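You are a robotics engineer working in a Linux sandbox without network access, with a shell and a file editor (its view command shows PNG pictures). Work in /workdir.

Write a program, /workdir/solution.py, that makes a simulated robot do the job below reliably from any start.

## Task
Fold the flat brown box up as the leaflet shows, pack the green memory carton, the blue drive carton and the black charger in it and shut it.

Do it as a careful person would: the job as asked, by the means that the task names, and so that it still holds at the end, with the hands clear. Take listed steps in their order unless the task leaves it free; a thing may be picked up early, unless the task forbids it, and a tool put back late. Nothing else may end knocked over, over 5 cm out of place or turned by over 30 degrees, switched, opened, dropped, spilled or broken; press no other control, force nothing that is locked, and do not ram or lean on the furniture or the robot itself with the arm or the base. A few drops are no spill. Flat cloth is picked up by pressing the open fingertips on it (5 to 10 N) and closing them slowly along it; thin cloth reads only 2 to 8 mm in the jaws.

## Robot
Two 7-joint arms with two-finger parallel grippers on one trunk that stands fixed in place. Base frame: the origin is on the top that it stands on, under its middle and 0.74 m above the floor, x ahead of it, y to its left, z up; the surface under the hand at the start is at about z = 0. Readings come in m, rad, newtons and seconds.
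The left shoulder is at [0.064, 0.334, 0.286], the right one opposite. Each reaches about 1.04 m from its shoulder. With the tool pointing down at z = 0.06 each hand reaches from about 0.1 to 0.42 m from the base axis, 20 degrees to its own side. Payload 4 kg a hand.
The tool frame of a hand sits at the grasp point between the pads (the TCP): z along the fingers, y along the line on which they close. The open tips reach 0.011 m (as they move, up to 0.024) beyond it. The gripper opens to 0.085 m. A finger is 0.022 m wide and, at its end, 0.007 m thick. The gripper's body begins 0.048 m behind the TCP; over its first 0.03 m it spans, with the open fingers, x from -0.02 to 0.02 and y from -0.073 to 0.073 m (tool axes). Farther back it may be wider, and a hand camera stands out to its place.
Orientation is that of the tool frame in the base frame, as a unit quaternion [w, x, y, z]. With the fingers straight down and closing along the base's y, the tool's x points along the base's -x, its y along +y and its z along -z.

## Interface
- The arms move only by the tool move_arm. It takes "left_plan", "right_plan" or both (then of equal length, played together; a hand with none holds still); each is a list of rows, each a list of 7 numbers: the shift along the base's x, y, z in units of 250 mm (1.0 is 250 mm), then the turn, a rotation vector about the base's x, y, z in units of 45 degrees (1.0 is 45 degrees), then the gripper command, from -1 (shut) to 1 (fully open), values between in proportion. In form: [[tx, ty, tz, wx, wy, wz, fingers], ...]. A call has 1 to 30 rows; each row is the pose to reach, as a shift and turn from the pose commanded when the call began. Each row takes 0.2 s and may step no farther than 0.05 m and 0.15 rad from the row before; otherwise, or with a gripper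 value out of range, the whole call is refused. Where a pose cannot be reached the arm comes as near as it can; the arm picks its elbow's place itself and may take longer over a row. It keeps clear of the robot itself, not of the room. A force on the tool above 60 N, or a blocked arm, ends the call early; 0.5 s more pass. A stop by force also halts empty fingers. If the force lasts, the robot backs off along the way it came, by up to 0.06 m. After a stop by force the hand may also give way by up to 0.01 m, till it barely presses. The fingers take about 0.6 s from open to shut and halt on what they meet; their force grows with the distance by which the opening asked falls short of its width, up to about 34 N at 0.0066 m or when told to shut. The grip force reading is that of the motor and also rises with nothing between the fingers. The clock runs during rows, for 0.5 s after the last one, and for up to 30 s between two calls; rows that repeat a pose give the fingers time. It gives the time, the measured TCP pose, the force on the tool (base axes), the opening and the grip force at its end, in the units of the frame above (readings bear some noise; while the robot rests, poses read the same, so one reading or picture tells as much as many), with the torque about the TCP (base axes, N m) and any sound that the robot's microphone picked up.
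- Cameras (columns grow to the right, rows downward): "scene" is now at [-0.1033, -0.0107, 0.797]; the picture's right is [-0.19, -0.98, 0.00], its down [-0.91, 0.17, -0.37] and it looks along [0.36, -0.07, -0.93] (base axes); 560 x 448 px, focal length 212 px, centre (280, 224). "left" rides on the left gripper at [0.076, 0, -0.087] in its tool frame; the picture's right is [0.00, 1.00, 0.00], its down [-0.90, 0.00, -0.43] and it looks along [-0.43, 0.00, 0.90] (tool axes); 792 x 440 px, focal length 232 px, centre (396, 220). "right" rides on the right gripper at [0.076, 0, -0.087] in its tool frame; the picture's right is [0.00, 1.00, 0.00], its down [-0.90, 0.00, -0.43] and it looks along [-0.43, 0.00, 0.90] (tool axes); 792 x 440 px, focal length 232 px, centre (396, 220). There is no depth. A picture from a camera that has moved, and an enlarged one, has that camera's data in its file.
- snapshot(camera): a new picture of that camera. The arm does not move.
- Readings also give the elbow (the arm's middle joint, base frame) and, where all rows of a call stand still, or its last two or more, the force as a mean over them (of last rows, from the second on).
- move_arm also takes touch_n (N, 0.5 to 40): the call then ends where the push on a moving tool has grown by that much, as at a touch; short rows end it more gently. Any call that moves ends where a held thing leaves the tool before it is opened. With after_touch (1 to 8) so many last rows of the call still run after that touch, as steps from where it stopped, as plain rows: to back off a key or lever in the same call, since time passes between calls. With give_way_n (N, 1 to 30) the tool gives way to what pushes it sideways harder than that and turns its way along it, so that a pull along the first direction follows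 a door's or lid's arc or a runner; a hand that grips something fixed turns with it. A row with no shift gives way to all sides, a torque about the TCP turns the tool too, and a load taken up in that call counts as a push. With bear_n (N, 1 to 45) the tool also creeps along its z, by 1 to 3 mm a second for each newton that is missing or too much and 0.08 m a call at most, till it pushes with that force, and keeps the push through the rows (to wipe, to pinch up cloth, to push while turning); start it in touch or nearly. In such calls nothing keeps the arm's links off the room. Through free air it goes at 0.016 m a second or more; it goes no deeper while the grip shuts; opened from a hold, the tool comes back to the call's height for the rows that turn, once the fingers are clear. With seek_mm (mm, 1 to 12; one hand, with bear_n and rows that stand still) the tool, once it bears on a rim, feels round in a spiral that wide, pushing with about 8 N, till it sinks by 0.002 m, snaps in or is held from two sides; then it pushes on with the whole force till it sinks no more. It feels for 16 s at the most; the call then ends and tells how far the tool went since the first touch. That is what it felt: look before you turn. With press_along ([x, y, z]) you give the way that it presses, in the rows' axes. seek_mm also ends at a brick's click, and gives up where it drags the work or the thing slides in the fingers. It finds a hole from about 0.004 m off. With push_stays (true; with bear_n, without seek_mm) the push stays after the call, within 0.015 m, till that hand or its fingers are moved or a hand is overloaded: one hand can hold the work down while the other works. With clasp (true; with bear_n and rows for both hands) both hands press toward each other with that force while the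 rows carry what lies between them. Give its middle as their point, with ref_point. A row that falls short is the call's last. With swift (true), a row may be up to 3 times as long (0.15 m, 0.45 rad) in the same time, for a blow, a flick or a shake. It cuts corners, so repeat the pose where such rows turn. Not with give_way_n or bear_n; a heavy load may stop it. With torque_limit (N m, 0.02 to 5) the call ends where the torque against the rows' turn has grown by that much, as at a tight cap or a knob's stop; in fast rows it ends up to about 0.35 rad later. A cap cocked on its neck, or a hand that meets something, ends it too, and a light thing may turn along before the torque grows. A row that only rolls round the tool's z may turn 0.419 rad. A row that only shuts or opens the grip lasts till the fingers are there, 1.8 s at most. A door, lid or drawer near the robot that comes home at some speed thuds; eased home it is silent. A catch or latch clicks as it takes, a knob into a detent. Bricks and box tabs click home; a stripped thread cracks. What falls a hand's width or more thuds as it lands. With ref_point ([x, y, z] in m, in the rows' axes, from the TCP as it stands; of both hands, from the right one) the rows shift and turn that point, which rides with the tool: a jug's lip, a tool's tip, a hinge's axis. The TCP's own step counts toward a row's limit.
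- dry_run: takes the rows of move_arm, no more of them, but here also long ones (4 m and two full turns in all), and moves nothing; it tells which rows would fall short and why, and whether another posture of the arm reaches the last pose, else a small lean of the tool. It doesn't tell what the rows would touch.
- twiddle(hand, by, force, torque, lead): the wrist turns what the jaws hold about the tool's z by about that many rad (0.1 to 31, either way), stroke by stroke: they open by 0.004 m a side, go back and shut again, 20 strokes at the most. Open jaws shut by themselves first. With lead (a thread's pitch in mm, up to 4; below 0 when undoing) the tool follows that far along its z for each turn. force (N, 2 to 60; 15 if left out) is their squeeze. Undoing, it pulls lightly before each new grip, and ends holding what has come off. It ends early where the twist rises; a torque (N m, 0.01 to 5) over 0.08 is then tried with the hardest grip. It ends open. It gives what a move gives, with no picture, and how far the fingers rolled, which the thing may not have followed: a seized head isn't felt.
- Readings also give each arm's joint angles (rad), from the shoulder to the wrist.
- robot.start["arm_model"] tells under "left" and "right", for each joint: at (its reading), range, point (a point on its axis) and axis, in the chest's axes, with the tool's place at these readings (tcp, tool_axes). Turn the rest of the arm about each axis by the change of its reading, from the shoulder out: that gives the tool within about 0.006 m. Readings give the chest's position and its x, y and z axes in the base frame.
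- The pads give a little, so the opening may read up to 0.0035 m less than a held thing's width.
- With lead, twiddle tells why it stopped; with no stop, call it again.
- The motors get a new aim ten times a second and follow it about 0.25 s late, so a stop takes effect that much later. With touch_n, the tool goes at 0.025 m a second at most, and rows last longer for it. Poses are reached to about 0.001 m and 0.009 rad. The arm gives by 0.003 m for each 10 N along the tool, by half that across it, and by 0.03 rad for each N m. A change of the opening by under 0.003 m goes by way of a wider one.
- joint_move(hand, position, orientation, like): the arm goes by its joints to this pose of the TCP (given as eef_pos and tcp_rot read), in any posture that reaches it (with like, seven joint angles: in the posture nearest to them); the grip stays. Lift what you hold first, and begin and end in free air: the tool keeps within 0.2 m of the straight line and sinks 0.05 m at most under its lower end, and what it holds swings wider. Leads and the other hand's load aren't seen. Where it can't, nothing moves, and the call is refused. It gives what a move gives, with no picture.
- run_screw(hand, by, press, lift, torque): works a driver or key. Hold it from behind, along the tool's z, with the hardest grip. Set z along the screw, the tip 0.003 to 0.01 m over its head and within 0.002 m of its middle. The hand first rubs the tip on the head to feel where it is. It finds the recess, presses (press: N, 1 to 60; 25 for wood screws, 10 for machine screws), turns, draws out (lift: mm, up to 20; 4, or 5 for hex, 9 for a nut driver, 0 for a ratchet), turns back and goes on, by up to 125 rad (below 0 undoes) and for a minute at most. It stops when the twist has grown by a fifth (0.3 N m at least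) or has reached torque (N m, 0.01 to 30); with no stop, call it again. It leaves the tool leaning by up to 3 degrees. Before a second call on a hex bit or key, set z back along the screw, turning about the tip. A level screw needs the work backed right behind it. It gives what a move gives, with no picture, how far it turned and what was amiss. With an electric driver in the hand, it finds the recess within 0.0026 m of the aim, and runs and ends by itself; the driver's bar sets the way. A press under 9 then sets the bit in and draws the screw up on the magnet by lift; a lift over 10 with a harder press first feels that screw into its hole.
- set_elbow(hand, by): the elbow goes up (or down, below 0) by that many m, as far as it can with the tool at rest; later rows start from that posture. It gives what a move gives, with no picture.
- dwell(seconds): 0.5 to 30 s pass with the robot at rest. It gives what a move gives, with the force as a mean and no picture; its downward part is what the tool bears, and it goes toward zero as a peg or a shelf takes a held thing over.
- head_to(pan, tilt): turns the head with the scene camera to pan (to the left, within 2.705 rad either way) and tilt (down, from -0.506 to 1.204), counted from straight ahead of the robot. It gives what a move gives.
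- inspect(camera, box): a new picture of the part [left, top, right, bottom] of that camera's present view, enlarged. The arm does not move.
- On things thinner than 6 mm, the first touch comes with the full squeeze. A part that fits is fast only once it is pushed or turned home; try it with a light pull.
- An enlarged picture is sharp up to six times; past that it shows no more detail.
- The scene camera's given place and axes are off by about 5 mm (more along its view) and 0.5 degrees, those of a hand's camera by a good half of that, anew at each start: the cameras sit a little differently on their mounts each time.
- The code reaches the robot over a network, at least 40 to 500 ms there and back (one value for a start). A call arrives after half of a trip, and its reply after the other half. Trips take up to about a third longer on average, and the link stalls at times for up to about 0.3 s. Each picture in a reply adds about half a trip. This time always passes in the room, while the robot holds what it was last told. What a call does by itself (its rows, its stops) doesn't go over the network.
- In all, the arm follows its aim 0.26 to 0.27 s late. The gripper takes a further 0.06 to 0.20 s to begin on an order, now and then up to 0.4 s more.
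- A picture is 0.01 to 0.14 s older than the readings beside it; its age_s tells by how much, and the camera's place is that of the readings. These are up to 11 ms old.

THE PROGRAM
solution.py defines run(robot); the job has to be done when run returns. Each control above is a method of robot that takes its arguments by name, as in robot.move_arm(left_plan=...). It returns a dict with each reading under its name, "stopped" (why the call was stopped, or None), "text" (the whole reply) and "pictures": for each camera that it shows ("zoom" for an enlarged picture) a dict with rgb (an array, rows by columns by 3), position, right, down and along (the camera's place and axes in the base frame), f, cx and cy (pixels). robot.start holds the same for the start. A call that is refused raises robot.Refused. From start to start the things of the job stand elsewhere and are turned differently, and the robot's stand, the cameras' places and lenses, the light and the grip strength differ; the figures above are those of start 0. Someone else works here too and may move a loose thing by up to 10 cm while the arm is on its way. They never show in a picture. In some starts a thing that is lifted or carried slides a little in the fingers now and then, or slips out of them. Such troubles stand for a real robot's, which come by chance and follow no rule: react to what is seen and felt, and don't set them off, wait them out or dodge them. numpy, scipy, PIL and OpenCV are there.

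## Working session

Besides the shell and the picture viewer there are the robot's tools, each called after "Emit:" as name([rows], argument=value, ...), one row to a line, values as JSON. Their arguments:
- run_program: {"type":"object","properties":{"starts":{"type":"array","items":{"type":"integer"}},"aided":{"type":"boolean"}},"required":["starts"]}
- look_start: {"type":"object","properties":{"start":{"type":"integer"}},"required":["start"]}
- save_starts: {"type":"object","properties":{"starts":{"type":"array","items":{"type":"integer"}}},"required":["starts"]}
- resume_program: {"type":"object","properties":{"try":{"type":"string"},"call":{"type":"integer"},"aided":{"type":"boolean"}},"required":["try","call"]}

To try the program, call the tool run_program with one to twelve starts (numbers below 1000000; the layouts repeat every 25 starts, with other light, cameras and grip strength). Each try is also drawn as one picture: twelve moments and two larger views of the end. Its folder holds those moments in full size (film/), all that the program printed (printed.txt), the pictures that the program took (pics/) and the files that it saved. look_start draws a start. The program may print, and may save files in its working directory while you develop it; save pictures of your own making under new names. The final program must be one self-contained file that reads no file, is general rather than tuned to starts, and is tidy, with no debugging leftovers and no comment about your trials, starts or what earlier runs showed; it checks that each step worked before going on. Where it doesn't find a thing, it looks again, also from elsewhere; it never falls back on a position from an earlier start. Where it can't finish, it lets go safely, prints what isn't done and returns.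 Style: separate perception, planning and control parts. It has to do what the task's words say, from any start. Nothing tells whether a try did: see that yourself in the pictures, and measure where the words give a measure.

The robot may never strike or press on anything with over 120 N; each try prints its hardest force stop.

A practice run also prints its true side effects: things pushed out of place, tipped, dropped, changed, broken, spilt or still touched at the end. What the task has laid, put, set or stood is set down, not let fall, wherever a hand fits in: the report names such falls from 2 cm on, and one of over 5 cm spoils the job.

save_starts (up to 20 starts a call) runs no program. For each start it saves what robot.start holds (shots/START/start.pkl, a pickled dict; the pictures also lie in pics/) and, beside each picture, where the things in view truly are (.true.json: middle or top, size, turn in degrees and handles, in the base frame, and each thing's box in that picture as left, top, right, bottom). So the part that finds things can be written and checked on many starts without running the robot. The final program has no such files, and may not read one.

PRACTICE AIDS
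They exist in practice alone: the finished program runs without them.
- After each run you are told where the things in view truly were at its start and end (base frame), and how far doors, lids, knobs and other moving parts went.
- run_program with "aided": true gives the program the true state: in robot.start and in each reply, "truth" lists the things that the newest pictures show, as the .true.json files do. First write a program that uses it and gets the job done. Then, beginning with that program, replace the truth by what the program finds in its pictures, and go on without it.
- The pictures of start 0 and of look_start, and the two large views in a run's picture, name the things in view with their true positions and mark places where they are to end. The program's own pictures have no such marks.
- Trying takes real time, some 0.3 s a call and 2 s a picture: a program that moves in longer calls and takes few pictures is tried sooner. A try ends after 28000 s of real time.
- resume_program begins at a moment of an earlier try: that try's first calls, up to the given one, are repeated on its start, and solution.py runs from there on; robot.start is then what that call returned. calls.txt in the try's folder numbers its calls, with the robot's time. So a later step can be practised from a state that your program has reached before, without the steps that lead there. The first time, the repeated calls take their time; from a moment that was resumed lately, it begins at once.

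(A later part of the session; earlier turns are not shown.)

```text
truly, at the end (base frame, m): flat brown box middle [0.253, -0.122, 0.002], turned 0.0 degrees; flat brown box inside top [0.253, -0.12, 0.003], turned 0.0 degrees; flat brown box wall top middle [0.252, -0.186, 0.047], turned to 89.7 degrees (shut 90.0, open 0.0); flat brown box front wall middle [0.252, -0.189, 0.024], turned to 89.3 degrees (shut 90.0, open 0.0); flat brown box inner wall middle [0.252, -0.182, 0.025], turned to 89.4 degrees (shut 90.0, open 0.0); flat brown box right side middle [0.354, -0.123, 0.024], turned to 90.0 degrees (shut 90.0, open 0.0); flat brown box right lid wing middle [0.35, -0.119, 0.026], turned to 90.9 degrees (shut 90.0, open 0.0); flat brown box lid middle [0.253, -0.117, 0.043], turned to 93.3 degrees (shut 90.0, open 0.0); flat brown box back wall middle [0.253, -0.055, 0.024], turned to 89.8 degrees (shut 90.0, open 0.0); flat brown box left lid wing middle [0.156, -0.118, 0.026], turned to 91.4 degrees (shut 90.0, open 0.0); flat brown box left side middle [0.151, -0.121, 0.024], turned to 89.5 degrees (shut 90.0, open 0.0); screw rack middle [0.19, -0.555, 0.007], turned 90.0 degrees; small screwdriver middle [0.07, -0.539, 0.076], turned 90.0 degrees; screwdriver stand middle [0.07, -0.54, 0.023], turned 90.0 degrees
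truly, parts that move: flat brown box inner wall turns from 90 (shut) to 0 (open) degrees: 0 at the start, -5.8 to 106.7 on the way, 89.4 at the end; flat brown box wall top turns from 90 (shut) to 0 (open) degrees: -0 at the start, -0 to 98.9 on the way, 89.7 at the end; flat brown box right front ear turns from 90 (shut) to 0 (open) degrees: -0 at the start, -1.8 to 149.4 on the way, 89.6 at the end; flat brown box front wall turns from 90 (shut) to 0 (open) degrees: -0 at the start, -0.1 to 91 on the way, 89.3 at the end; flat brown box left front ear turns from 90 (shut) to 0 (open) degrees: -0 at the start, -0.9 to 148.9 on the way, 89.6 at the end; flat brown box right side turns from 90 (shut) to 0 (open) degrees: 0 at the start, 0 to 135.2 on the way, 90 at the end; flat brown box left side turns from 90 (shut) to 0 (open) degrees: 0 at the start, 0 to 134.6 on the way, 89.5 at the end; flat brown box right back ear turns from 90 (shut) to 0 (open) degrees: 0 at the start, -1.8 to 149.7 on the way, 89.5 at the end
clear the bench: the fingers did not get a square grip on the blue drive carton
pack the blue drive carton: the item came down on something
The box is folded, packed and shut.

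start 322: the program ran to its end; ended at 796 s after 424 calls; force stops 0; side effects: none; picture: runs/071_start322/film.png
truly, at the start (base frame, m): flat brown box middle [0.211, 0.015, 0.002], turned 73.0 degrees; green memory carton middle [0.271, -0.278, 0.009], turned 142.0 degrees; flat brown box inside top [0.21, 0.016, 0.003], turned 73.0 degrees; blue drive carton middle [0.16, -0.238, 0.009], turned -175.0 degrees; black charger middle [0.145, 0.209, 0.012], turned 90.0 degrees; flat brown box inner wall middle [0.346, -0.025, 0.002], turned to -0.0 degrees (shut 90.0, open 0.0); flat brown box wall top middle [0.321, -0.018, 0.002], turned to -0.0 degrees (shut 90.0, open 0.0); flat brown box front wall middle [0.297, -0.011, 0.002], turned to -0.0 degrees (shut 90.0, open 0.0); flat brown box right front ear middle [0.335, 0.107, 0.002], turned to 0.0 degrees (shut 90.0, open 0.0); flat brown box right side middle [0.247, 0.134, 0.002], turned to 0.0 degrees (shut 90.0, open 0.0); flat brown box left front ear middle [0.263, -0.13, 0.002], turned to -0.0 degrees (shut 90.0, open 0.0); flat brown box left side middle [0.175, -0.103, 0.002], turned to 0.0 degrees (shut 90.0, open 0.0); flat brown box back wall middle [0.126, 0.041, 0.002], turned to -0.0 degrees (shut 90.0, open 0.0); flat brown box right back ear middle [0.162, 0.16, 0.002], turned to 0.0 degrees (shut 90.0, open 0.0); flat brown box left back ear middle [0.09, -0.078, 0.002], turned to 0.0 degrees (shut 90.0, open 0.0); flat brown box lid middle [0.045, 0.066, 0.002], turned to 0.0 degrees (shut 90.0, open 0.0)
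truly, at the end (base frame, m): flat brown box middle [0.25, -0.12, 0.002], turned 0.0 degrees; flat brown box inside top [0.25, -0.118, 0.003], turned 0.0 degrees; flat brown box wall top middle [0.25, -0.183, 0.047], turned to 89.6 degrees (shut 90.0, open 0.0); flat brown box front wall middle [0.25, -0.187, 0.024], turned to 89.3 degrees (shut 90.0, open 0.0); flat brown box inner wall middle [0.25, -0.18, 0.025], turned to 89.5 degrees (shut 90.0, open 0.0); flat brown box lid flap middle [0.25, -0.176, 0.022], turned to 86.5 degrees (shut 90.0, open 0.0); flat brown box right side middle [0.351, -0.119, 0.024], turned to 90.1 degrees (shut 90.0, open 0.0); flat brown box right lid wing middle [0.347, -0.116, 0.026], turned to 90.0 degrees (shut 90.0, open 0.0); flat brown box lid middle [0.25, -0.114, 0.043], turned to 93.5 degrees (shut 90.0, open 0.0); flat brown box back wall middle [0.249, -0.053, 0.024], turned to 89.6 degrees (shut 90.0, open 0.0); flat brown box left lid wing middle [0.152, -0.117, 0.026], turned to 89.5 degrees (shut 90.0, open 0.0); flat brown box left side middle [0.148, -0.121, 0.024], turned to 89.5 degrees (shut 90.0, open 0.0); screw rack middle [0.24, -0.605, 0.007], turned 90.0 degrees; small screwdriver middle [0.12, -0.589, 0.076], turned 90.0 degrees; screwdriver stand middle [0.12, -0.59, 0.023], turned 90.0 degrees
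truly, parts that move: flat brown box inner wall turns from 90 (shut) to 0 (open) degrees: -0 at the start, -6.9 to 109.5 on the way, 89.5 at the end; flat brown box wall top turns from 90 (shut) to 0 (open) degrees: -0 at the start, -0 to 98.7 on the way, 89.6 at the end; flat brown box front wall turns from 90 (shut) to 0 (open) degrees: -0 at the start, -0.1 to 91.7 on the way, 89.3 at the end; flat brown box right front ear turns from 90 (shut) to 0 (open) degrees: 0 at the start, -9.2 to 148.9 on the way, 89.6 at the end; flat brown box right side turns from 90 (shut) to 0 (open) degrees: 0 at the start, 0 to 138.8 on the way, 90.1 at the end; flat brown box left front ear turns from 90 (shut) to 0 (open) degrees: -0 at the start, -5.8 to 146.3 on the way, 89.6 at the end; flat brown box left side turns from 90 (shut) to 0 (open) degrees: 0 at the start, 0 to 137.2 on the way, 89.5 at the end; flat brown box back wall turns from 90 (shut) to 0 (open) degrees: -0 at the start, -0.4 to 90.6 on the way, 89.6 at the end
The box is folded, packed and shut.

start 323: the program ran to its end; ended at 1309 s after 642 calls; force stops 3, the hardest at 62 N; side effects: none; picture: runs/071_start323/film.png
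truly, at the start (base frame, m): flat brown box middle [0.21, -0.06, 0.002], turned 79.0 degrees; green memory carton middle [0.32, -0.363, 0.009], turned 100.0 degrees; flat brown box inside top [0.209, -0.06, 0.003], turned 79.0 degrees; blue drive carton middle [0.106, -0.227, 0.009], turned -110.0 degrees; black charger middle [0.153, 0.234, 0.012], turned 75.0 degrees; flat brown box inner wall middle [0.348, -0.088, 0.002], turned to 0.0 degrees (shut 90.0, open 0.0); flat brown box wall top middle [0.323, -0.083, 0.002], turned to -0.0 degrees (shut 90.0, open 0.0); flat brown box right front ear middle [0.325, 0.043, 0.002], turned to -0.0 degrees (shut 90.0, open 0.0); flat brown box front wall middle [0.298, -0.078, 0.002], turned to -0.0 degrees (shut 90.0, open 0.0); screw rack middle [0.24, -0.605, 0.007], turned 90.0 degrees; small screwdriver middle [0.119, -0.589, 0.076], turned 90.0 degrees
truly, at the end (base frame, m): flat brown box middle [0.265, -0.195, 0.002], turned 11.0 degrees; green memory carton middle [0.207, -0.187, 0.012], turned -170.0 degrees; flat brown box inside top [0.265, -0.193, 0.003], turned 11.0 degrees; blue drive carton middle [0.264, -0.182, 0.012], turned 11.0 degrees; black charger middle [0.316, -0.169, 0.015], turned -169.0 degrees; flat brown box wall top middle [0.277, -0.258, 0.047], turned to 84.0 degrees (shut 90.0, open 0.0); flat brown box front wall middle [0.277, -0.261, 0.024], turned to 89.4 degrees (shut 90.0, open 0.0); flat brown box inner wall middle [0.276, -0.254, 0.025], turned to 95.1 degrees (shut 90.0, open 0.0); flat brown box right side middle [0.365, -0.176, 0.024], turned to 88.8 degrees (shut 90.0, open 0.0); flat brown box right lid wing middle [0.347, -0.077, 0.102], turned to 72.4 degrees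 (shut 90.0, open 0.0); flat brown box lid flap middle [0.243, -0.077, 0.165], turned to 64.6 degrees (shut 90.0, open 0.0); flat brown box right back ear middle [0.328, -0.118, 0.024], turned to 88.5 degrees (shut 90.0, open 0.0); flat brown box lid middle [0.244, -0.082, 0.094], turned to 22.8 degrees (shut 90.0, open 0.0); flat brown box back wall middle [0.25, -0.115, 0.019], turned to 49.3 degrees (shut 90.0, open 0.0); flat brown box left side middle [0.165, -0.214, 0.024], turned to 88.8 degrees (shut 90.0, open 0.0); flat brown box left lid wing middle [0.151, -0.115, 0.102], turned to 90.2 degrees (shut 90.0, open 0.0)
truly, parts that move: flat brown box inner wall turns from 90 (shut) to 0 (open) degrees: 0 at the start, -7.2 to 109.7 on the way, 95.1 at the end; flat brown box wall top turns from 90 (shut) to 0 (open) degrees: -0 at the start, -0 to 99.1 on the way, 84 at the end; flat brown box right front ear turns from 90 (shut) to 0 (open) degrees: -0 at the start, -3.8 to 147 on the way, 89.7 at the end; flat brown box front wall turns from 90 (shut) to 0 (open) degrees: -0 at the start, -0.1 to 92.5 on the way, 89.4 at the end; flat brown box left front ear turns from 90 (shut) to 0 (open) degrees: -0 at the start, -9.3 to 144.6 on the way, 89.6 at the end; flat brown box left side turns from 90 (shut) to 0 (open) degrees: 0 at the start, 0 to 138.9 on the way, 88.8 at the end; flat brown box right side turns from 90 (shut) to 0 (open) degrees: 0 at the start, 0 to 136.3 on the way, 88.8 at the end; flat brown box left back ear turns from 90 (shut) to 0 (open) degrees: 0 at the start, -9.3 to 150 on the way, 87.8 at the end
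clear the bench: a move was stopped: stopped in row 7 (right hand): the held thing left the tool; the commanded pose is now the measured one
clear the bench: a move was stopped: stopped in row 20 (right hand): the held thing left the tool; the commanded pose is now the measured one
shut the lid: the back wall stands at 50 degrees
shut the lid: the back wall stands at 50 degrees
shut the lid: a move was stopped: stopped in row 9 (left hand): the force on the tool passed its limit at 62 N (the readings are from after the stop); the commanded pose is now the measured one
shut the lid: a move was stopped: stopped in row 9 (left hand): the force on the tool passed its limit at 60 N (the readings are from after the stop); the commanded pose is now the measured one
shut the lid: a move was stopped: stopped in row 1 (left hand): the force on the tool passed its limit at 62 N (the readings are from after the stop); the commanded pose is now the measured one
shut the lid: the back wall stands at 50 degrees
Not done: shut the lid.

start 324: the program ran to its end; ended at 846 s after 430 calls; force stops 0; side effects: none; picture: runs/071_start324/film.png
truly, at the start (base frame, m): flat brown box middle [0.23, -0.005, 0.002], turned 66.0 degrees; green memory carton middle [0.208, -0.256, 0.009], turned -42.0 degrees; flat brown box inside top [0.228, -0.005, 0.003], turned 66.0 degrees; blue drive carton middle [0.041, -0.156, 0.009], turned -31.0 degrees; black charger middle [0.178, 0.257, 0.012], turned -73.0 degrees; flat brown box right front ear middle [0.364, 0.071, 0.002], turned to -0.0 degrees (shut 90.0, open 0.0); flat brown box right side middle [0.28, 0.108, 0.002], turned to 0.0 degrees (shut 90.0, open 0.0); flat brown box inner wall middle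 [0.359, -0.062, 0.002], turned to -0.0 degrees (shut 90.0, open 0.0); flat brown box wall top middle [0.335, -0.052, 0.002], turned to -0.0 degrees (shut 90.0, open 0.0); flat brown box front wall middle [0.312, -0.041, 0.002], turned to -0.0 degrees (shut 90.0, open 0.0); flat brown box right back ear middle [0.199, 0.144, 0.002], turned to 0.0 degrees (shut 90.0, open 0.0); flat brown box left front ear middle [0.264, -0.156, 0.002], turned to -0.0 degrees (shut 90.0, open 0.0); flat brown box back wall middle [0.148, 0.031, 0.002], turned to -0.0 degrees (shut 90.0, open 0.0); flat brown box right lid wing middle [0.114, 0.17, 0.002], turned to 0.0 degrees (shut 90.0, open 0.0); flat brown box left side middle [0.18, -0.119, 0.002], turned to 0.0 degrees (shut 90.0, open 0.0)
truly, at the end (base frame, m): flat brown box middle [0.254, -0.12, 0.002], turned 1.0 degrees; flat brown box inside top [0.254, -0.118, 0.003], turned 1.0 degrees; flat brown box wall top middle [0.255, -0.183, 0.047], turned to 91.0 degrees (shut 90.0, open 0.0); flat brown box front wall middle [0.255, -0.186, 0.024], turned to 89.3 degrees (shut 90.0, open 0.0); flat brown box lid flap middle [0.254, -0.175, 0.028], turned to 86.5 degrees (shut 90.0, open 0.0); flat brown box inner wall middle [0.255, -0.179, 0.024], turned to 88.1 degrees (shut 90.0, open 0.0); flat brown box right lid wing middle [0.351, -0.114, 0.029], turned to 90.8 degrees (shut 90.0, open 0.0); flat brown box right side middle [0.355, -0.119, 0.024], turned to 90.0 degrees (shut 90.0, open 0.0); flat brown box lid middle [0.254, -0.112, 0.046], turned to 93.0 degrees (shut 90.0, open 0.0); flat brown box back wall middle [0.253, -0.052, 0.024], turned to 87.2 degrees (shut 90.0, open 0.0); flat brown box left lid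 wing middle [0.158, -0.116, 0.03], turned to 94.0 degrees (shut 90.0, open 0.0); flat brown box left side middle [0.152, -0.121, 0.024], turned to 89.5 degrees (shut 90.0, open 0.0); screw rack middle [0.19, -0.555, 0.007], turned 90.0 degrees; small screwdriver middle [0.069, -0.539, 0.076], turned 90.0 degrees; screwdriver stand middle [0.07, -0.54, 0.023], turned 90.0 degrees
truly, parts that move: flat brown box right front ear turns from 90 (shut) to 0 (open) degrees: -0 at the start, -8.2 to 147.1 on the way, 89.6 at the end; flat brown box right side turns from 90 (shut) to 0 (open) degrees: 0 at the start, 0 to 138.4 on the way, 90 at the end; flat brown box inner wall turns from 90 (shut) to 0 (open) degrees: -0 at the start, -6.1 to 108.3 on the way, 88.1 at the end; flat brown box wall top turns from 90 (shut) to 0 (open) degrees: -0 at the start, -0 to 99 on the way, 91 at the end; flat brown box front wall turns from 90 (shut) to 0 (open) degrees: -0 at the start, -0.1 to 91.7 on the way, 89.3 at the end; flat brown box right back ear turns from 90 (shut) to 0 (open) degrees: 0 at the start, -8.2 to 151.8 on the way, 89.4 at the end; flat brown box left front ear turns from 90 (shut) to 0 (open) degrees: -0 at the start, -7.9 to 145.4 on the way, 89.6 at the end; flat brown box back wall turns from 90 (shut) to 0 (open) degrees: -0 at the start, -0.3 to 90.6 on the way, 87.2 at the end
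pack the green memory carton: the fingers did not get a square grip on the green memory carton
The box is folded, packed and shut.
```

```bash
cd /workdir; ls; wc -l src/*; diff -rq src dev/src_070; ls runs/071_start323 runs/071_start323/film; cat runs/071_start323/printed.txt | tail -40
```

```text
build.sh
dev
lg.sh
main.py
pics
r.sh
runs
shots
sl.sh
solution.py
src
start0
   309 src/1_geometry.py
   505 src/2_perception.py
   496 src/3_planning.py
   203 src/4_control.py
   680 src/5_job.py
  2193 total
runs/071_start323:
calls.txt
film
film.png
pics
printed.txt
solution.py

runs/071_start323/film:
00_0s.png
01_34s.png
02_81s.png
03_128s.png
04_200s.png
05_283s.png
06_448s.png
07_622s.png
08_772s.png
09_906s.png
10_1121s.png
11_1309s.png
clear the bench: a move was stopped: stopped in row 7 (right hand): the held thing left the tool; the commanded pose is now the measured one
clear the bench: a move was stopped: stopped in row 20 (right hand): the held thing left the tool; the commanded pose is now the measured one
shut the lid: the back wall stands at 50 degrees
shut the lid: the back wall stands at 50 degrees
shut the lid: a move was stopped: stopped in row 9 (left hand): the force on the tool passed its limit at 62 N (the readings are from after the stop); the commanded pose is now the measured one
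shut the lid: a move was stopped: stopped in row 9 (left hand): the force on the tool passed its limit at 60 N (the readings are from after the stop); the commanded pose is now the measured one
shut the lid: a move was stopped: stopped in row 1 (left hand): the force on the tool passed its limit at 62 N (the readings are from after the stop); the commanded pose is now the measured one
shut the lid: the back wall stands at 50 degrees
Not done: shut the lid.
```

```bash
cd /workdir; cat src/5_job.py
```

```text
# ======================================================================================================
# The job
# ======================================================================================================

SIDES = [side_name(side, 'side') for side in (-1, 1)]
WINGS = [side_name(side, 'lid wing') for side in (-1, 1)]
FRONT = ['front wall', 'wall top', 'inner wall']
MOST_SECONDS = 2400


class Job:
    """The steps of the leaflet, each with its check. A step that fails is tried again from a fresh look."""

    def __init__(self, robot):
        self.arms = Arms(robot)
        self.cameras = self.window = self.walls = self.box = None
        self.views, self.looked_after = [], None
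        self.lies, self.fallen, self.parked, self.packed = {}, {}, set(), set()
        self.failed_grasps = []
        self.latched = False

    def steps(self):
        steps = [('look round', self.face_the_room, ()),
                 ('find the flat box', self.survey, ()),
                 ('clear the bench', self.clear_the_way, ())]
        steps += [(f'fold up the {side_name(side, "side")}', self.fold_side, (side,)) for side in (1, -1)]
        steps += [(f'fold in the {ear_name(side, end)}', self.fold_ear, (side, end))
                  for side in (1, -1) for end in (-1, 1)]
        steps += [('raise the front wall', self.raise_front, ()),
                  ('roll the inner wall over and latch it', self.latch_front, ()),
                  ('fold up the back wall', self.fold_back_wall, ())]
        steps += [(f'fold the {name}', self.fold_lid_part, (name,)) for name in (*WINGS[::-1], 'lid flap')]
        steps += [('stand the box on its base', self.stand_tray, ())]
        steps += [(f'pack the {item.name}', self.pack, (item,)) for item in ITEMS]
        return steps + [('shut the lid', self.shut_lid, ())]

    def say(self, text):
        """Print the text, with left and right as they are in the room."""
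        if isinstance(self.arms.robot, Mirror):
            text = re.sub(r'(left|right)(?= (hand|side|front|back|lid))', lambda word: OTHER[word.group(1)], text)
        print(text)

    def attempt(self, title, step, arguments, tries=6):
        """Returns whether the step got done."""
        for _ in range(tries):
            try:
                step(*arguments)
                return True
            except (Trouble, ValueError, ArithmeticError, cv2.error) as trouble:
                self.say(f'{title}: {trouble}')
                self.let_go()
            if self.arms.reading['time_s'] > MOST_SECONDS:
                break
        return False

    def run(self):
        steps = self.steps()
        while steps and self.attempt(*steps[0]):
            steps.pop(0)
        if steps:
            self.say('Not done: ' + '; '.join(title for title, _, _ in steps) + '.')
        else:
            self.say('The box is folded, packed and shut.')

    # ---- looking

    def safe_height(self):
        top = self.box.outline_points()[:, 2].max() if self.box else 0.15
        return max(top + 0.05, 0.10)

    def view(self, camera):
        return self.cameras.view(camera, self.arms.picture(camera))

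    def overview(self):
        return self.cameras.view('scene', self.arms.picture('scene', self.window))

    def look(self, *free):
        """From the rest poses, find the box's place and the named angles anew."""
        self.arms.go_to_rest(self.safe_height())
        self.views = [self.overview()] + [self.view(hand) for hand in HANDS]
        self.box = track_box(self.views, self.box, free)
        self.looked_after = self.arms.moves

    def fresh_look(self, *free):
        """Look, unless nothing has been moved since the last look."""
        if self.looked_after != self.arms.moves:
            self.look(*free)

    def confirm_box(self, *hands, slack=5):
        """Check that the box still lies where the plan has it."""
        seen = next(box_guesses([self.overview()] + [self.view(hand) for hand in hands], self.box, ()))
        distance, turned = seen.place.strays(self.box.place)
        if distance > slack or turned > slack / 2:
            raise Trouble('the box has moved')

    def require(self, name, least, most=120):
        if not least <= self.box.angle(name) <= most:
            raise Trouble(f'the {name} stands at {self.box.angle(name):.0f} degrees')

    def face_the_room(self):
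        """Aim the head at the work. The front of the box needs room on the right: if that is scarce, mirror all."""
        self.arms.go_to_rest(0.0)
        self.arms.call('head_to', pan=0.0, tilt=1.15)
        picture = self.arms.picture('scene')
        view = plain_view('scene', picture, bench_colour([picture]))
        right_end, left_end, far_end = bench_ends(view)
        if left_end + right_end > 0.02:
            self.arms = Arms(Mirror(self.arms.robot, self.arms.reading))
            right_end, left_end = -left_end, -right_end
        self.window, self.walls = work_window(view), wall_balls(right_end, left_end, far_end)

    def survey(self):
        """Find the blank, and calibrate the cameras on it from several sides."""
        arms = self.arms
        arms.go_to_rest(0.0)
        pictures = [('scene', arms.picture('scene', self.window))] + [(hand, arms.picture(hand)) for hand in HANDS]
        for hand in HANDS:
            arms.travel(**{hand: viewpoints(hand)[:1]})
            pictures.append((hand, arms.picture(hand)))
            arms.go_to_rest(0.0)
        self.cameras = Cameras(pictures)
        self.box = self.cameras.blank
        self.views, self.looked_after = [self.cameras.view(*pair) for pair in pictures], arms.moves

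    def locate(self, item):
        """Find the item in the last views, or else from other viewpoints."""
        lie = find_item(self.views[:1], item, CARD)
        if not lie or not lies_in_tray(lie, self.box.place):
            lie = find_item(self.views, item)
        if item in self.fallen:
            lie = find_fallen_item(self.views + self.fallen[item], item) or lie
        for index, hand in itertools.product((2, 1, 0), HANDS):
            if not lie:
                self.arms.travel(**{hand: [viewpoints(hand)[index].at_least(self.safe_height())]})
                self.views.append(self.view(hand))
                self.arms.go_to_rest(self.safe_height())
                lie = find_item(self.views[-1:], item)
                if not lie and item in self.fallen:
                    lie = find_fallen_item(self.views[-1:], item, self.views[:-1])
        if not lie:
            raise Trouble(f'the {item.name} is nowhere to be seen')
        self.lies[item] = lie
        return lie

    def look_closely(self, hand, item):
        """The item's lie by the hand's camera, which is over it. A view that shows it elsewhere is kept."""
        lie, view = self.lies[item], self.view(hand)
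        seen = find_item([view], item, min(lie.floor, CARD))
        if not seen or not seen.named_like(lie).agrees_with(lie):
            seen = find_fallen_item([view], item, self.views, near=lie)
        if not seen or not seen.named_like(lie).agrees_with(lie):
            self.fallen[item] = [view] if seen else []
            raise Trouble(f'the {item.name} does not lie as it did')
        return seen.named_like(lie)

    # ---- letting go

    def let_go(self):
        """Open what is gripped, back off along the fingers and go to rest."""
        arms, self.looked_after = self.arms, None
        for hand in HANDS:
            try:
                arms.take_bearings(hand)
                if arms.aim[hand].pos[2] < 0.2 and arms.gap(hand) > 0.001:
                    arms.grip(hand, arms.gap(hand) + 0.016)
                    arms.move(hand, arms.aim[hand].backed(0.05), step=0.02)
                    arms.take_bearings(hand)
            except Trouble as trouble:
                self.say(f'letting go: {trouble}')
        try:
            arms.go_to_rest(self.safe_height())
        except Trouble as trouble:
            self.say(f'letting go: {trouble}')

    # ---- moving the items

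    def plan_move(self, item, slot=None):
        """The grasp and goal with which to take the item from where it was seen to the slot, or else out of the way."""
        def fixed(in_tray):
            return np.concatenate([self.walls, card_balls(self.box, in_tray)])

        lie, bench = self.lies[item], BenchMap(self.views, self.box, self.lies, item)
        in_tray = lies_in_tray(lie, self.box.place)
        others = [item_balls(other, at) for other, at in self.lies.items() if other is not item and not in_tray]
        goals = dict.fromkeys(HANDS, [(0.0, slot)]) if slot else waiting_places(bench, self.box, self.lies, item)
        return plan_transfer(bench, item, lie, np.concatenate([fixed(in_tray), *others]), goals, fixed(True),
                             PACKING_DEPTH if slot else item.height - 4, self.failed_grasps)

    def transfer(self, grasp, goal):
        """Pick an item up and set it down at the goal; if that fails, put it back."""
        arms, hand, item = self.arms, grasp.hand, grasp.item
        height = carry_height(self.box, self.lies[item], goal)
        self.take(grasp)
        self.fallen[item] = []
        origin = arms.aim[hand]
        try:
            self.set_down(hand, grasp.setting_down(goal, 0), height)
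        except Trouble:
            if arms.is_carrying(hand):
                self.set_down(hand, origin.opened(item.width / 1000), height)
            raise
        del self.fallen[item]
        self.lies[item] = goal

    def take(self, grasp):
        """Look at the item from close by, and grip it. The grasp counts as failed until the item is held."""
        arms, hand, item = self.arms, grasp.hand, grasp.item
        planned = grasp.pose(self.lies[item], 36)
        self.failed_grasps.append(planned)
        arms.come_over(hand, planned.raised(0.06), self.safe_height())
        lie = self.look_closely(hand, item)
        in_tray = lies_in_tray(lie, self.box.place)
        around = grasp.pose(lie, TRAY_PLAY if in_tray and lie.is_flat else BENCH_PLAY)
        above = around.shifted(lie.tipping.apply(UP) * (0.045 if in_tray else grasp.depth / 1000 + 0.012))
        arms.move(hand, above)
        arms.move(hand, around, step=0.005, touch_n=5)
        if arms.aim[hand].apart(around)[0] < 0.005:
            arms.grip_item(hand)
        if not arms.is_carrying(hand) or abs(1000 * arms.gap(hand) - item.width + 1.5) > 4:
            arms.grip(hand, around.gap)
            arms.move(hand, above)
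            raise Trouble(f'the fingers did not get a square grip on the {item.name}')
        self.failed_grasps.clear()

    def set_down(self, hand, pose, height):
        """Carry the held item over the pose, lower it till it touches, and let it go."""
        arms, holding = self.arms, pose.opened(0.0)
        arms.travel(**{hand: [arms.aim[hand].at_least(pose.pos[2] + height), holding.raised(height),
                              holding.raised(min(height, 0.058))]})
        if not arms.is_carrying(hand):
            raise Trouble('the item has slipped out of the fingers')
        arms.move(hand, holding.raised(-0.008), step=0.005, touch_n=3)
        if arms.aim[hand].pos[2] > pose.pos[2] + 0.016:
            raise Trouble('the item came down on something')
        arms.grip(hand, pose.gap + RELEASE_PLAY / 1000)
        arms.lift(hand, 0.06)

    def park(self, item):
        """Set the item down outside the work strip. If the box leaves no room to take it, slide the box away first."""
        lie = self.lies[item]
        self.parked.add(item)
        try:
            plan = self.plan_move(item)
        except Trouble:
            if self.latched and not self.box.tipped and not lies_in_tray(lie, self.box.place):
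                self.slide_box(retreat_from(lie))
            raise
        self.transfer(*plan)

    def must_move(self, item):
        lie = self.locate(item)
        return is_in_the_way(item, lie, self.box) or lie.y > 0 and self.box.is_flat and item not in self.parked

    def clear_the_way(self):
        """Park every item that lies where the box or the hands will need room, or on the wrong side of the blank."""
        def urgency(item):
            lie = self.lies[item]
            return lies_in_tray(lie, self.box.place), lie.y < 0, lie.x + 0.5 * abs(lie.y)

        for _ in range(2 * len(ITEMS) + 1):
            self.fresh_look()
            blocking = [item for item in ITEMS if item not in self.packed and self.must_move(item)]
            if not blocking:
                return
            self.park(max(blocking, key=urgency))
        raise Trouble('items still lie in the way')

    def is_packed(self, item):
        """Any sighting will do, as the walls hide or shade a part of the item in some views."""
        def sightings():
            yield from (find_item([view], item, CARD) for view in self.views)
            yield find_fallen_item(self.views, item, near=self.lies.get(item))

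        return any(lie and lies_packed(item, lie, self.box.place) for lie in sightings())

    def put_in_slot(self, item):
        self.packed.discard(item)
        self.bring_box(LID_STATION, slack=40)
        self.locate(item)
        x, y, _ = self.box.place.point(item.slot, SLOT_Y)
        try:
            plan = self.plan_move(item, Lie(x, y, self.box.place.yaw, CARD))
        except Trouble:
            self.park(item)
            raise
        self.transfer(*plan)
        self.look('back wall', 'lid')
        if not self.is_packed(item):
            self.fallen[item] = []
            raise Trouble(f'the {item.name} does not lie in its place')

    def is_crammed(self):
        """Whether all items lie flat in the tray, but so close together that the fingers fail to take them again."""
        return len(self.failed_grasps) > 1 and all(
            lie.is_flat and lies_in_tray(lie, self.box.place) for lie in map(self.locate, ITEMS))

    def pack(self, item):
        """Set the item down in its slot, and again any earlier one that has left its own.

        An item that has fallen is taken up and set down properly, by way of the bench if it lies on the box.
        """
        def comes_later(other):
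            return not (other in self.fallen and lies_in_tray(self.lies[other], self.box.place))

        self.fresh_look('back wall', 'lid')
        if self.is_crammed():
            self.packed.update(ITEMS)
            return
        for other in list(self.fallen):
            if not lies_free(self.locate(other), self.box):
                self.park(other)
                self.look('back wall', 'lid')
        for other in sorted(ITEMS[:ITEMS.index(item) + 1], key=comes_later):
            if other in self.fallen or not self.is_packed(other):
                self.put_in_slot(other)
            self.packed.add(other)

    # ---- moving the box

    def slide_blank(self, goal):
        """Take the flat blank between the two hands, by its edges, and slide it to the goal."""
        arms, places = self.arms, places_between(self.box.place, goal, pitch=3)
< truncated lines 325-384 >
...and, pusher, length, force, angle=0.0):
        """Push the fingers against the free edge of a panel; returns the radius at which they push with the force."""
        arms, low = self.arms, max((length - 10) * sin(angle) - 4, -2.2)
        arms.come_over(hand, pusher.at(length + 8, low + 7), self.safe_height())
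        arms.move(hand, pusher.at(length + 8, low), step=0.003)
        radius = length - 5.5
        while radius > length - 17:
            arms.move(hand, pusher.at(radius * cos(angle), low), step=0.003)
            load = arms.steady_force(hand)
            push = load @ pusher.out - 0.25 * max(load[2], 0)
            radius -= min(4, (force - push) / ARM_STIFFNESS)
            if push > 0.7 * force:
                return radius
        if angle < 5:
            raise Trouble('the fingers did not meet the edge of the card')
        return length - 10

    def fold_panel(self, hand, pusher, name, length, force, top, seconds):
        """Swing a panel that lies on the bench up and past upright, and hold it there so that the crease sets."""
        arms, start = self.arms, max(self.box.angle(name), 0.0)
        radius = self.wedge(hand, pusher, length, force, start)
        near = min(radius, length - 8)

        def arc(angle):
            return pusher.behind(angle, np.interp(angle, (55, 90), (radius, near)))

        rising = [pusher.wedging(angle, radius) for angle in (2, 4, 7, 10, 14, 18, 22, 26, 30, 35, 40, 45, 50, 55)
                  if angle > start]
        arms.move(hand, *rising, *map(arc, np.linspace(max(start, 60), top, 16)))
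        arms.wait(seconds)
        arms.move(hand, *map(arc, np.linspace(top, 50, 9)))
        arms.lift(hand, 0.06)
        arms.lift(OTHER[hand], 0.06)
        self.box = self.box.folded({name: top - 60})
        self.look(name)

    def fold_side(self, side):
        name = side_name(side, 'side')
        self.fresh_look(name)
        if side < 0:
            self.bring_box(SIDES_STATION)
        else:
            self.bring_blank()
        if self.box.angle(name) < 74:
            hand, pusher, hold = plan_side_fold(self.box.place, side)
            self.hold(OTHER[hand], hold, 35)
            self.fold_panel(hand, pusher, name, SIDE_LENGTH, force=15, top=140, seconds=10)
        self.require(name, 70)

    def fold_ear(self, side, end):
        arms, name, top = self.arms, ear_name(side, end), 150
        self.fresh_look(name)
        self.require(side_name(side, 'side'), 55)
        self.bring_box(SIDES_STATION, slack=20)
        hand, at, hold = plan_ear_fold(self.box, side, end, top)
        self.hold(OTHER[hand], hold, 20)
        arms.come_over(hand, at(-35), self.safe_height())
        arms.move(hand, *map(at, np.linspace(-28, top, 20)))
        arms.wait(5)
        arms.move(hand, *map(at, np.linspace(top, 55, 10)))
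        arms.lift(hand, 0.07)
        arms.lift(OTHER[hand], 0.07)
        self.box = self.box.folded({name: 85})
        self.look(name, side_name(side, 'side'))
        self.require(name, 45)

    def hold_base(self):
        place = self.box.place
        rot = attitude(place.axis(0, 1), (place.axis(1, 0), 8), (place.axis(0, 1), 28))
        self.hold('left', tips_on(place.point(5, 28, CARD), rot), 35)

    def raise_front(self):
        """Curl the tip of the front up, scoop it into the jaws and lift it about the front crease."""
        arms = self.arms
        self.fresh_look(*FRONT)
        self.bring_box(FRONT_STATION)
        if self.box.angle('front wall') > 35:
            return
        place = self.box.place
        self.hold_base()
        pusher = Pusher(place.point(0, -115.3), place.axis(0, -1), FRONT_LEAN)
        radius = self.wedge('right', pusher, 46.2, 9.5, min(sum(map(self.box.angle, FRONT)), 20))
        arms.move('right', *(pusher.wedging(angle, radius + angle / 22) for angle in np.linspace(3, 60, 20)))
        arms.wait(2)
        arms.move('right', pusher.at(58, 38), pusher.at(58, 70), step=0.01)

        def jaws(wall, tilt, gap, back=0.0):
            y, z = -WALL_CREASE - 48.8 * cos(wall), CARD / 2 + 48.8 * sin(wall)
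            return front_jaws(place, y - 24.5 * sin(tilt) - back, z + 24.5 * cos(tilt), tilt, gap)

        arms.travel(right=[jaws(0, 38, 0.044, back=42).raised(0.06)])
        arms.move('right', jaws(0, 38, 0.044, back=42), step=0.015)
        if arms.move('right', jaws(0, 38, 0.044), step=0.005, touch_n=8):
            raise Trouble('the edge of the card did not go into the jaws')
        arms.grip('right', 0.0)
        arms.move('right', *(jaws(wall, 38 * (1 - wall / 85), 0.0) for wall in np.linspace(0, 97, 22)))
        arms.wait(6)
        arms.move('right', *(jaws(wall, min(90 - wall, 25), 0.0) for wall in np.linspace(95, 55, 8)))
        arms.grip('right', 0.03)
        arms.move('right', arms.aim['right'].backed(0.05))
        arms.lift('left', 0.06)
        self.box = self.box.folded({'front wall': 52, 'wall top': 10, 'inner wall': 10})
        self.look(*FRONT)
        self.require('front wall', 35)

    def bend_inner_wall(self):
        """Push the top of the raised front inward and down over the ears.

        While the crease is stiff, the ears may hold the fingers up; it is then bent once more.
        """
        arms, place = self.arms, self.box.place

        def fingers(*points):
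            return [front_jaws(place, y - 6.5 * cos(22), z - 6.5 * sin(22), 22, 0.0) for y, z in points]

        bend = fingers((-60, 76), (-45, 73), (-40, 66), (-42, 58), (-44, 52), (-45, 46))
        for _ in range(2):
            arms.come_over('right', *fingers((-145, 66)), self.safe_height())
            arms.move('right', *fingers((-90, 72)), step=0.01)
            arms.move('right', *bend, step=0.004)
            arms.wait(4)
            held_up = arms.measured('right').pos[2] - bend[-1].pos[2]
            arms.move('right', *fingers((-52, 62), (-75, 85), (-110, 100), (-140, 100)), step=0.012)
            if held_up < 0.0085:
                return

    def roll_inner_wall(self):
        """One pad stands the front wall up while the tip of the other rolls the inner wall over."""
        arms, place, gap = self.arms, self.box.place, 0.04
        arms.come_over('right', outer_pad(place, -140, 29, 48, gap), self.safe_height())
        walls = [(-WALL_CREASE - 36 * cos(wall) - 1.5 * sin(wall), 1.5 + 36 * sin(wall) - 1.5 * cos(wall), 48)
                 for wall in (55, 75, 91)]
        roll = [(-110, 29, 48), *walls] + [(-67, z, tilt) for z, tilt in ((36, 30), (36, 15), (36, 5), (30, 3))]
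        arms.move('right', *(outer_pad(place, *way, gap) for way in roll), step=0.005, swing=4)
        self.box = self.box.folded(dict.fromkeys(FRONT + SIDES + [ear_name(side, -1) for side in (-1, 1)], 90))

    def squeeze_front(self):
        """Lead the inner wall round its arc, the fingertip always short of its edge, and squeeze the two walls
        together. Pulling up and rocking lets the tabs slide over the base to their slots."""
        arms, place = self.arms, self.box.place

        def squeezing(z, gap, tilt=0):
            return outer_pad(place, -67, z, tilt, gap).opened(0.0)

        for z, gap in ((26, 0.035), (21, 0.03), (17, 0.025), (15, 0.02), (16, 0.014)):
            arms.move('right', outer_pad(place, -67, z, 0, gap), step=0.006)
        if arms.gap('right') > 0.038:
            raise Trouble('the inner wall has slipped up between the fingers')
        for z, gap in ((18, 0.014), (20, 0.01), (22, 0.01)):
            arms.move('right', squeezing(z, gap), step=0.006)
        for _ in range(5):
            if arms.gap('right') > 0.0099:
                arms.move('right', *(squeezing(22, 0.01, tilt) for tilt in (-7, 5, 0)), swing=3)
        if arms.gap('right') > 0.012:
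            raise Trouble('the inner wall did not come up against the front wall')

    def tabs_have_clicked(self):
        return self.arms.sounds.count('click') >= 2

    def seat_tabs(self):
        """Push down with an eased grip: one pad slides on the front wall, and the other takes the inner wall along."""
        arms = self.arms
        for z in range(18, 0, -2):
            if not self.tabs_have_clicked() and arms.force('right')[2] < 27:
                arms.move('right', outer_pad(self.box.place, -67, z, 0, 0.01).opened(0.006), step=0.003)
        arms.wait(2)
        arms.grip('right', 0.03)
        arms.lift('right', 0.06)

    def press_wall_top(self):
        arms, place = self.arms, self.box.place
        arms.come_over('right', front_jaws(place, RIM_MIDDLE, 66, 0, 0.0), 0.08)
        for z in np.arange(50, 31, -2):
            if arms.force('right')[2] < 31:
                arms.move('right', front_jaws(place, RIM_MIDDLE, z, 0, 0.0), step=0.003)
        arms.lift('right', 0.04)

    def latch_front(self):
        self.raise_front()
        self.hold_base()
        if self.box.angle('front wall') < 82:
            self.bend_inner_wall()
            self.roll_inner_wall()
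        else:
            self.arms.come_over('right', outer_pad(self.box.place, -75, 26, 0, 0.04), self.safe_height())
        self.squeeze_front()
        self.seat_tabs()
        self.press_wall_top()
        self.arms.lift('left', 0.06)
        self.look('front wall')
        if not self.tabs_have_clicked():
            raise Trouble('the tabs did not click home')
        self.require('front wall', 84)
        self.latched = True

    def hold_lid(self, hand, spot, rot, force):
        """Press the lid to the bench; once the back wall is creased, that tips the tray up."""
        self.box = replace(self.box, tipped=True)
        self.hold(hand, tips_on(self.box.place.point(*spot, CARD), rot), force, slack=14)

    def pinch_tray(self, tipped_by):
        arms, jaws = self.arms, tray_pinch(self.box.place, tipped_by, 0.04)
        arms.come_over('right', jaws.backed(0.06), self.safe_height())
        arms.move('right', jaws, step=0.015)
        arms.grip('right', 0.0)

    def release_tray(self):
        self.arms.grip('right', 0.04)
        self.arms.move('right', self.arms.aim['right'].backed(0.055))

    def fold_back_wall(self):
        """With the lid held down, roll the tray up about the back crease. It stays tipped, the lid on the bench."""
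        arms = self.arms
        self.fresh_look('back wall')
        if self.box.tipped and self.box.angle('back wall') > 30:
            return
        if self.box.angle('back wall') < 10:
            self.bring_box(LID_STATION)
        place, tipped_by = self.box.place, self.box.angle('back wall')
        self.hold_lid('left', (-75, 212), attitude(place.axis(0, 1)), 25)
        self.pinch_tray(tipped_by)
        arms.move('right', *(tray_pinch(place, angle, 0.0) for angle in np.linspace(tipped_by, 96, 15)))
        arms.wait(8)
        arms.move('right', *(tray_pinch(place, angle, 0.0) for angle in np.linspace(90, 50, 7)))
        self.release_tray()
        arms.lift('left', 0.06)
        self.box = self.box.folded({'back wall': 43})
        self.look('back wall')
        if not self.box.tipped:
            raise Trouble('the tray has fallen back')
        self.require('back wall', 28)

    def fold_lid_part(self, name):
        self.fresh_look(name)
        place = self.box.place
        right, back = place.axis(1, 0), place.axis(0, 1)
        hand, pusher, spot, rot = {
            WINGS[1]: ('right', Pusher(place.point(WING_CREASE, 186), right), (-40, 200), attitude(-back, (back, 10))),
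            WINGS[0]: ('left', Pusher(place.point(-WING_CREASE, 195), -right, camera=-1), (50, 185),
                       attitude(right, (right, 20), (back, -12))),
            'lid flap': ('left', Pusher(place.point(0, FLAP_CREASE), back, -12), (20, 150),
                         attitude(right, (right, 12), (back, -10)))}[name]
        length, force, top, least, most = ((FLAP_LENGTH, 15, 117, 45, 80) if name == 'lid flap'
                                           else (WING_LENGTH, 13, 158, 82, 110))
        if self.box.angle(name) < least:
            self.hold_lid(OTHER[hand], spot, rot, 35)
            self.fold_panel(hand, pusher, name, length, force, top, seconds=6)
        self.require(name, least, most)

    def stand_tray(self):
        self.fresh_look('back wall')
        if self.box.tipped:
            tipped_by = self.box.angle('back wall')
            self.pinch_tray(tipped_by)
            self.arms.move('right', *(tray_pinch(self.box.place, angle, 0.0) for angle in np.linspace(tipped_by, 0, 9)))
            self.release_tray()
            self.box = replace(self.box, tipped=False)
            self.look('back wall', 'lid')
        if self.box.tipped:
            raise Trouble('the tray has tipped up again')

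    def shut_lid(self):
        """The left hand swings the lid over; the right holds the rim, then steers the flap in behind it."""
        arms = self.arms
        self.fresh_look('back wall', 'lid')
        self.bring_box(LID_STATION, slack=30)
        place, wall, lid = self.box.place, self.box.angle('back wall'), self.box.angle('lid')
        right, back = place.axis(1, 0), place.axis(0, 1)
        guide, upright = Pusher(place.point(5, 0), -back, 12), max(lid, 33)
        if lid < 25:
            self.hold('right', tips_on(place.point(10, -68, RIM_HEIGHT), attitude(right, (right, 17), (back, -25))), 15)
        arms.come_over('left', behind_lid(place, wall, lid).shifted(0.025 * back), self.safe_height())
        arms.move('left', behind_lid(place, wall, lid), step=0.008)
        arms.move('left', *(behind_lid(place, angle, lid) for angle in np.linspace(wall, 90, 14)),
                  *(behind_lid(place, 90, angle) for angle in np.linspace(lid, upright, 8)))
        if lid < 25:
            arms.move('right', arms.aim['right'].raised(0.02), arms.aim['right'].raised(0.02).shifted(-0.06 * back))
            arms.take_bearings('right')
        arms.travel(right=[guide.at(125, 90, 12), guide.at(105, 54, 12)])
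        halfway = max(upright, 50)
        arms.move('left', *(behind_lid(place, 90, angle) for angle in np.linspace(upright, halfway, 4)))
        arms.move('left', *(behind_lid(place, 90, angle, 62) for angle in np.linspace(halfway, 75, 11)), step=0.005)
        for out, angle in ((80, 75), (74, 75), (68, 74), (62, 73), (57, 73), (53, 73), (53, 76), (53, 80), (53, 84)):
            arms.play({'right': straight_path(arms.aim['right'], [guide.at(out, 54, 12)], 0.003, 8),
                       'left': [behind_lid(place, 90, angle, 62)]})
        arms.move('right', guide.at(80, 58, 12), guide.at(120, 100, 12), step=0.01)
        arms.move('left', *(behind_lid(place, 90, angle, 62) for angle in (88, 92, 96)), step=0.002)
        arms.wait(8)
        arms.move('left', arms.aim['left'].raised(0.02), step=0.004)
        self.box = self.box.folded({'back wall': 90, 'lid': 90, 'lid flap': 87})
        self.look('back wall', 'lid')
        self.require('back wall', 84)
        self.require('lid', 84)


def run(robot):
    Job(robot).run()
```

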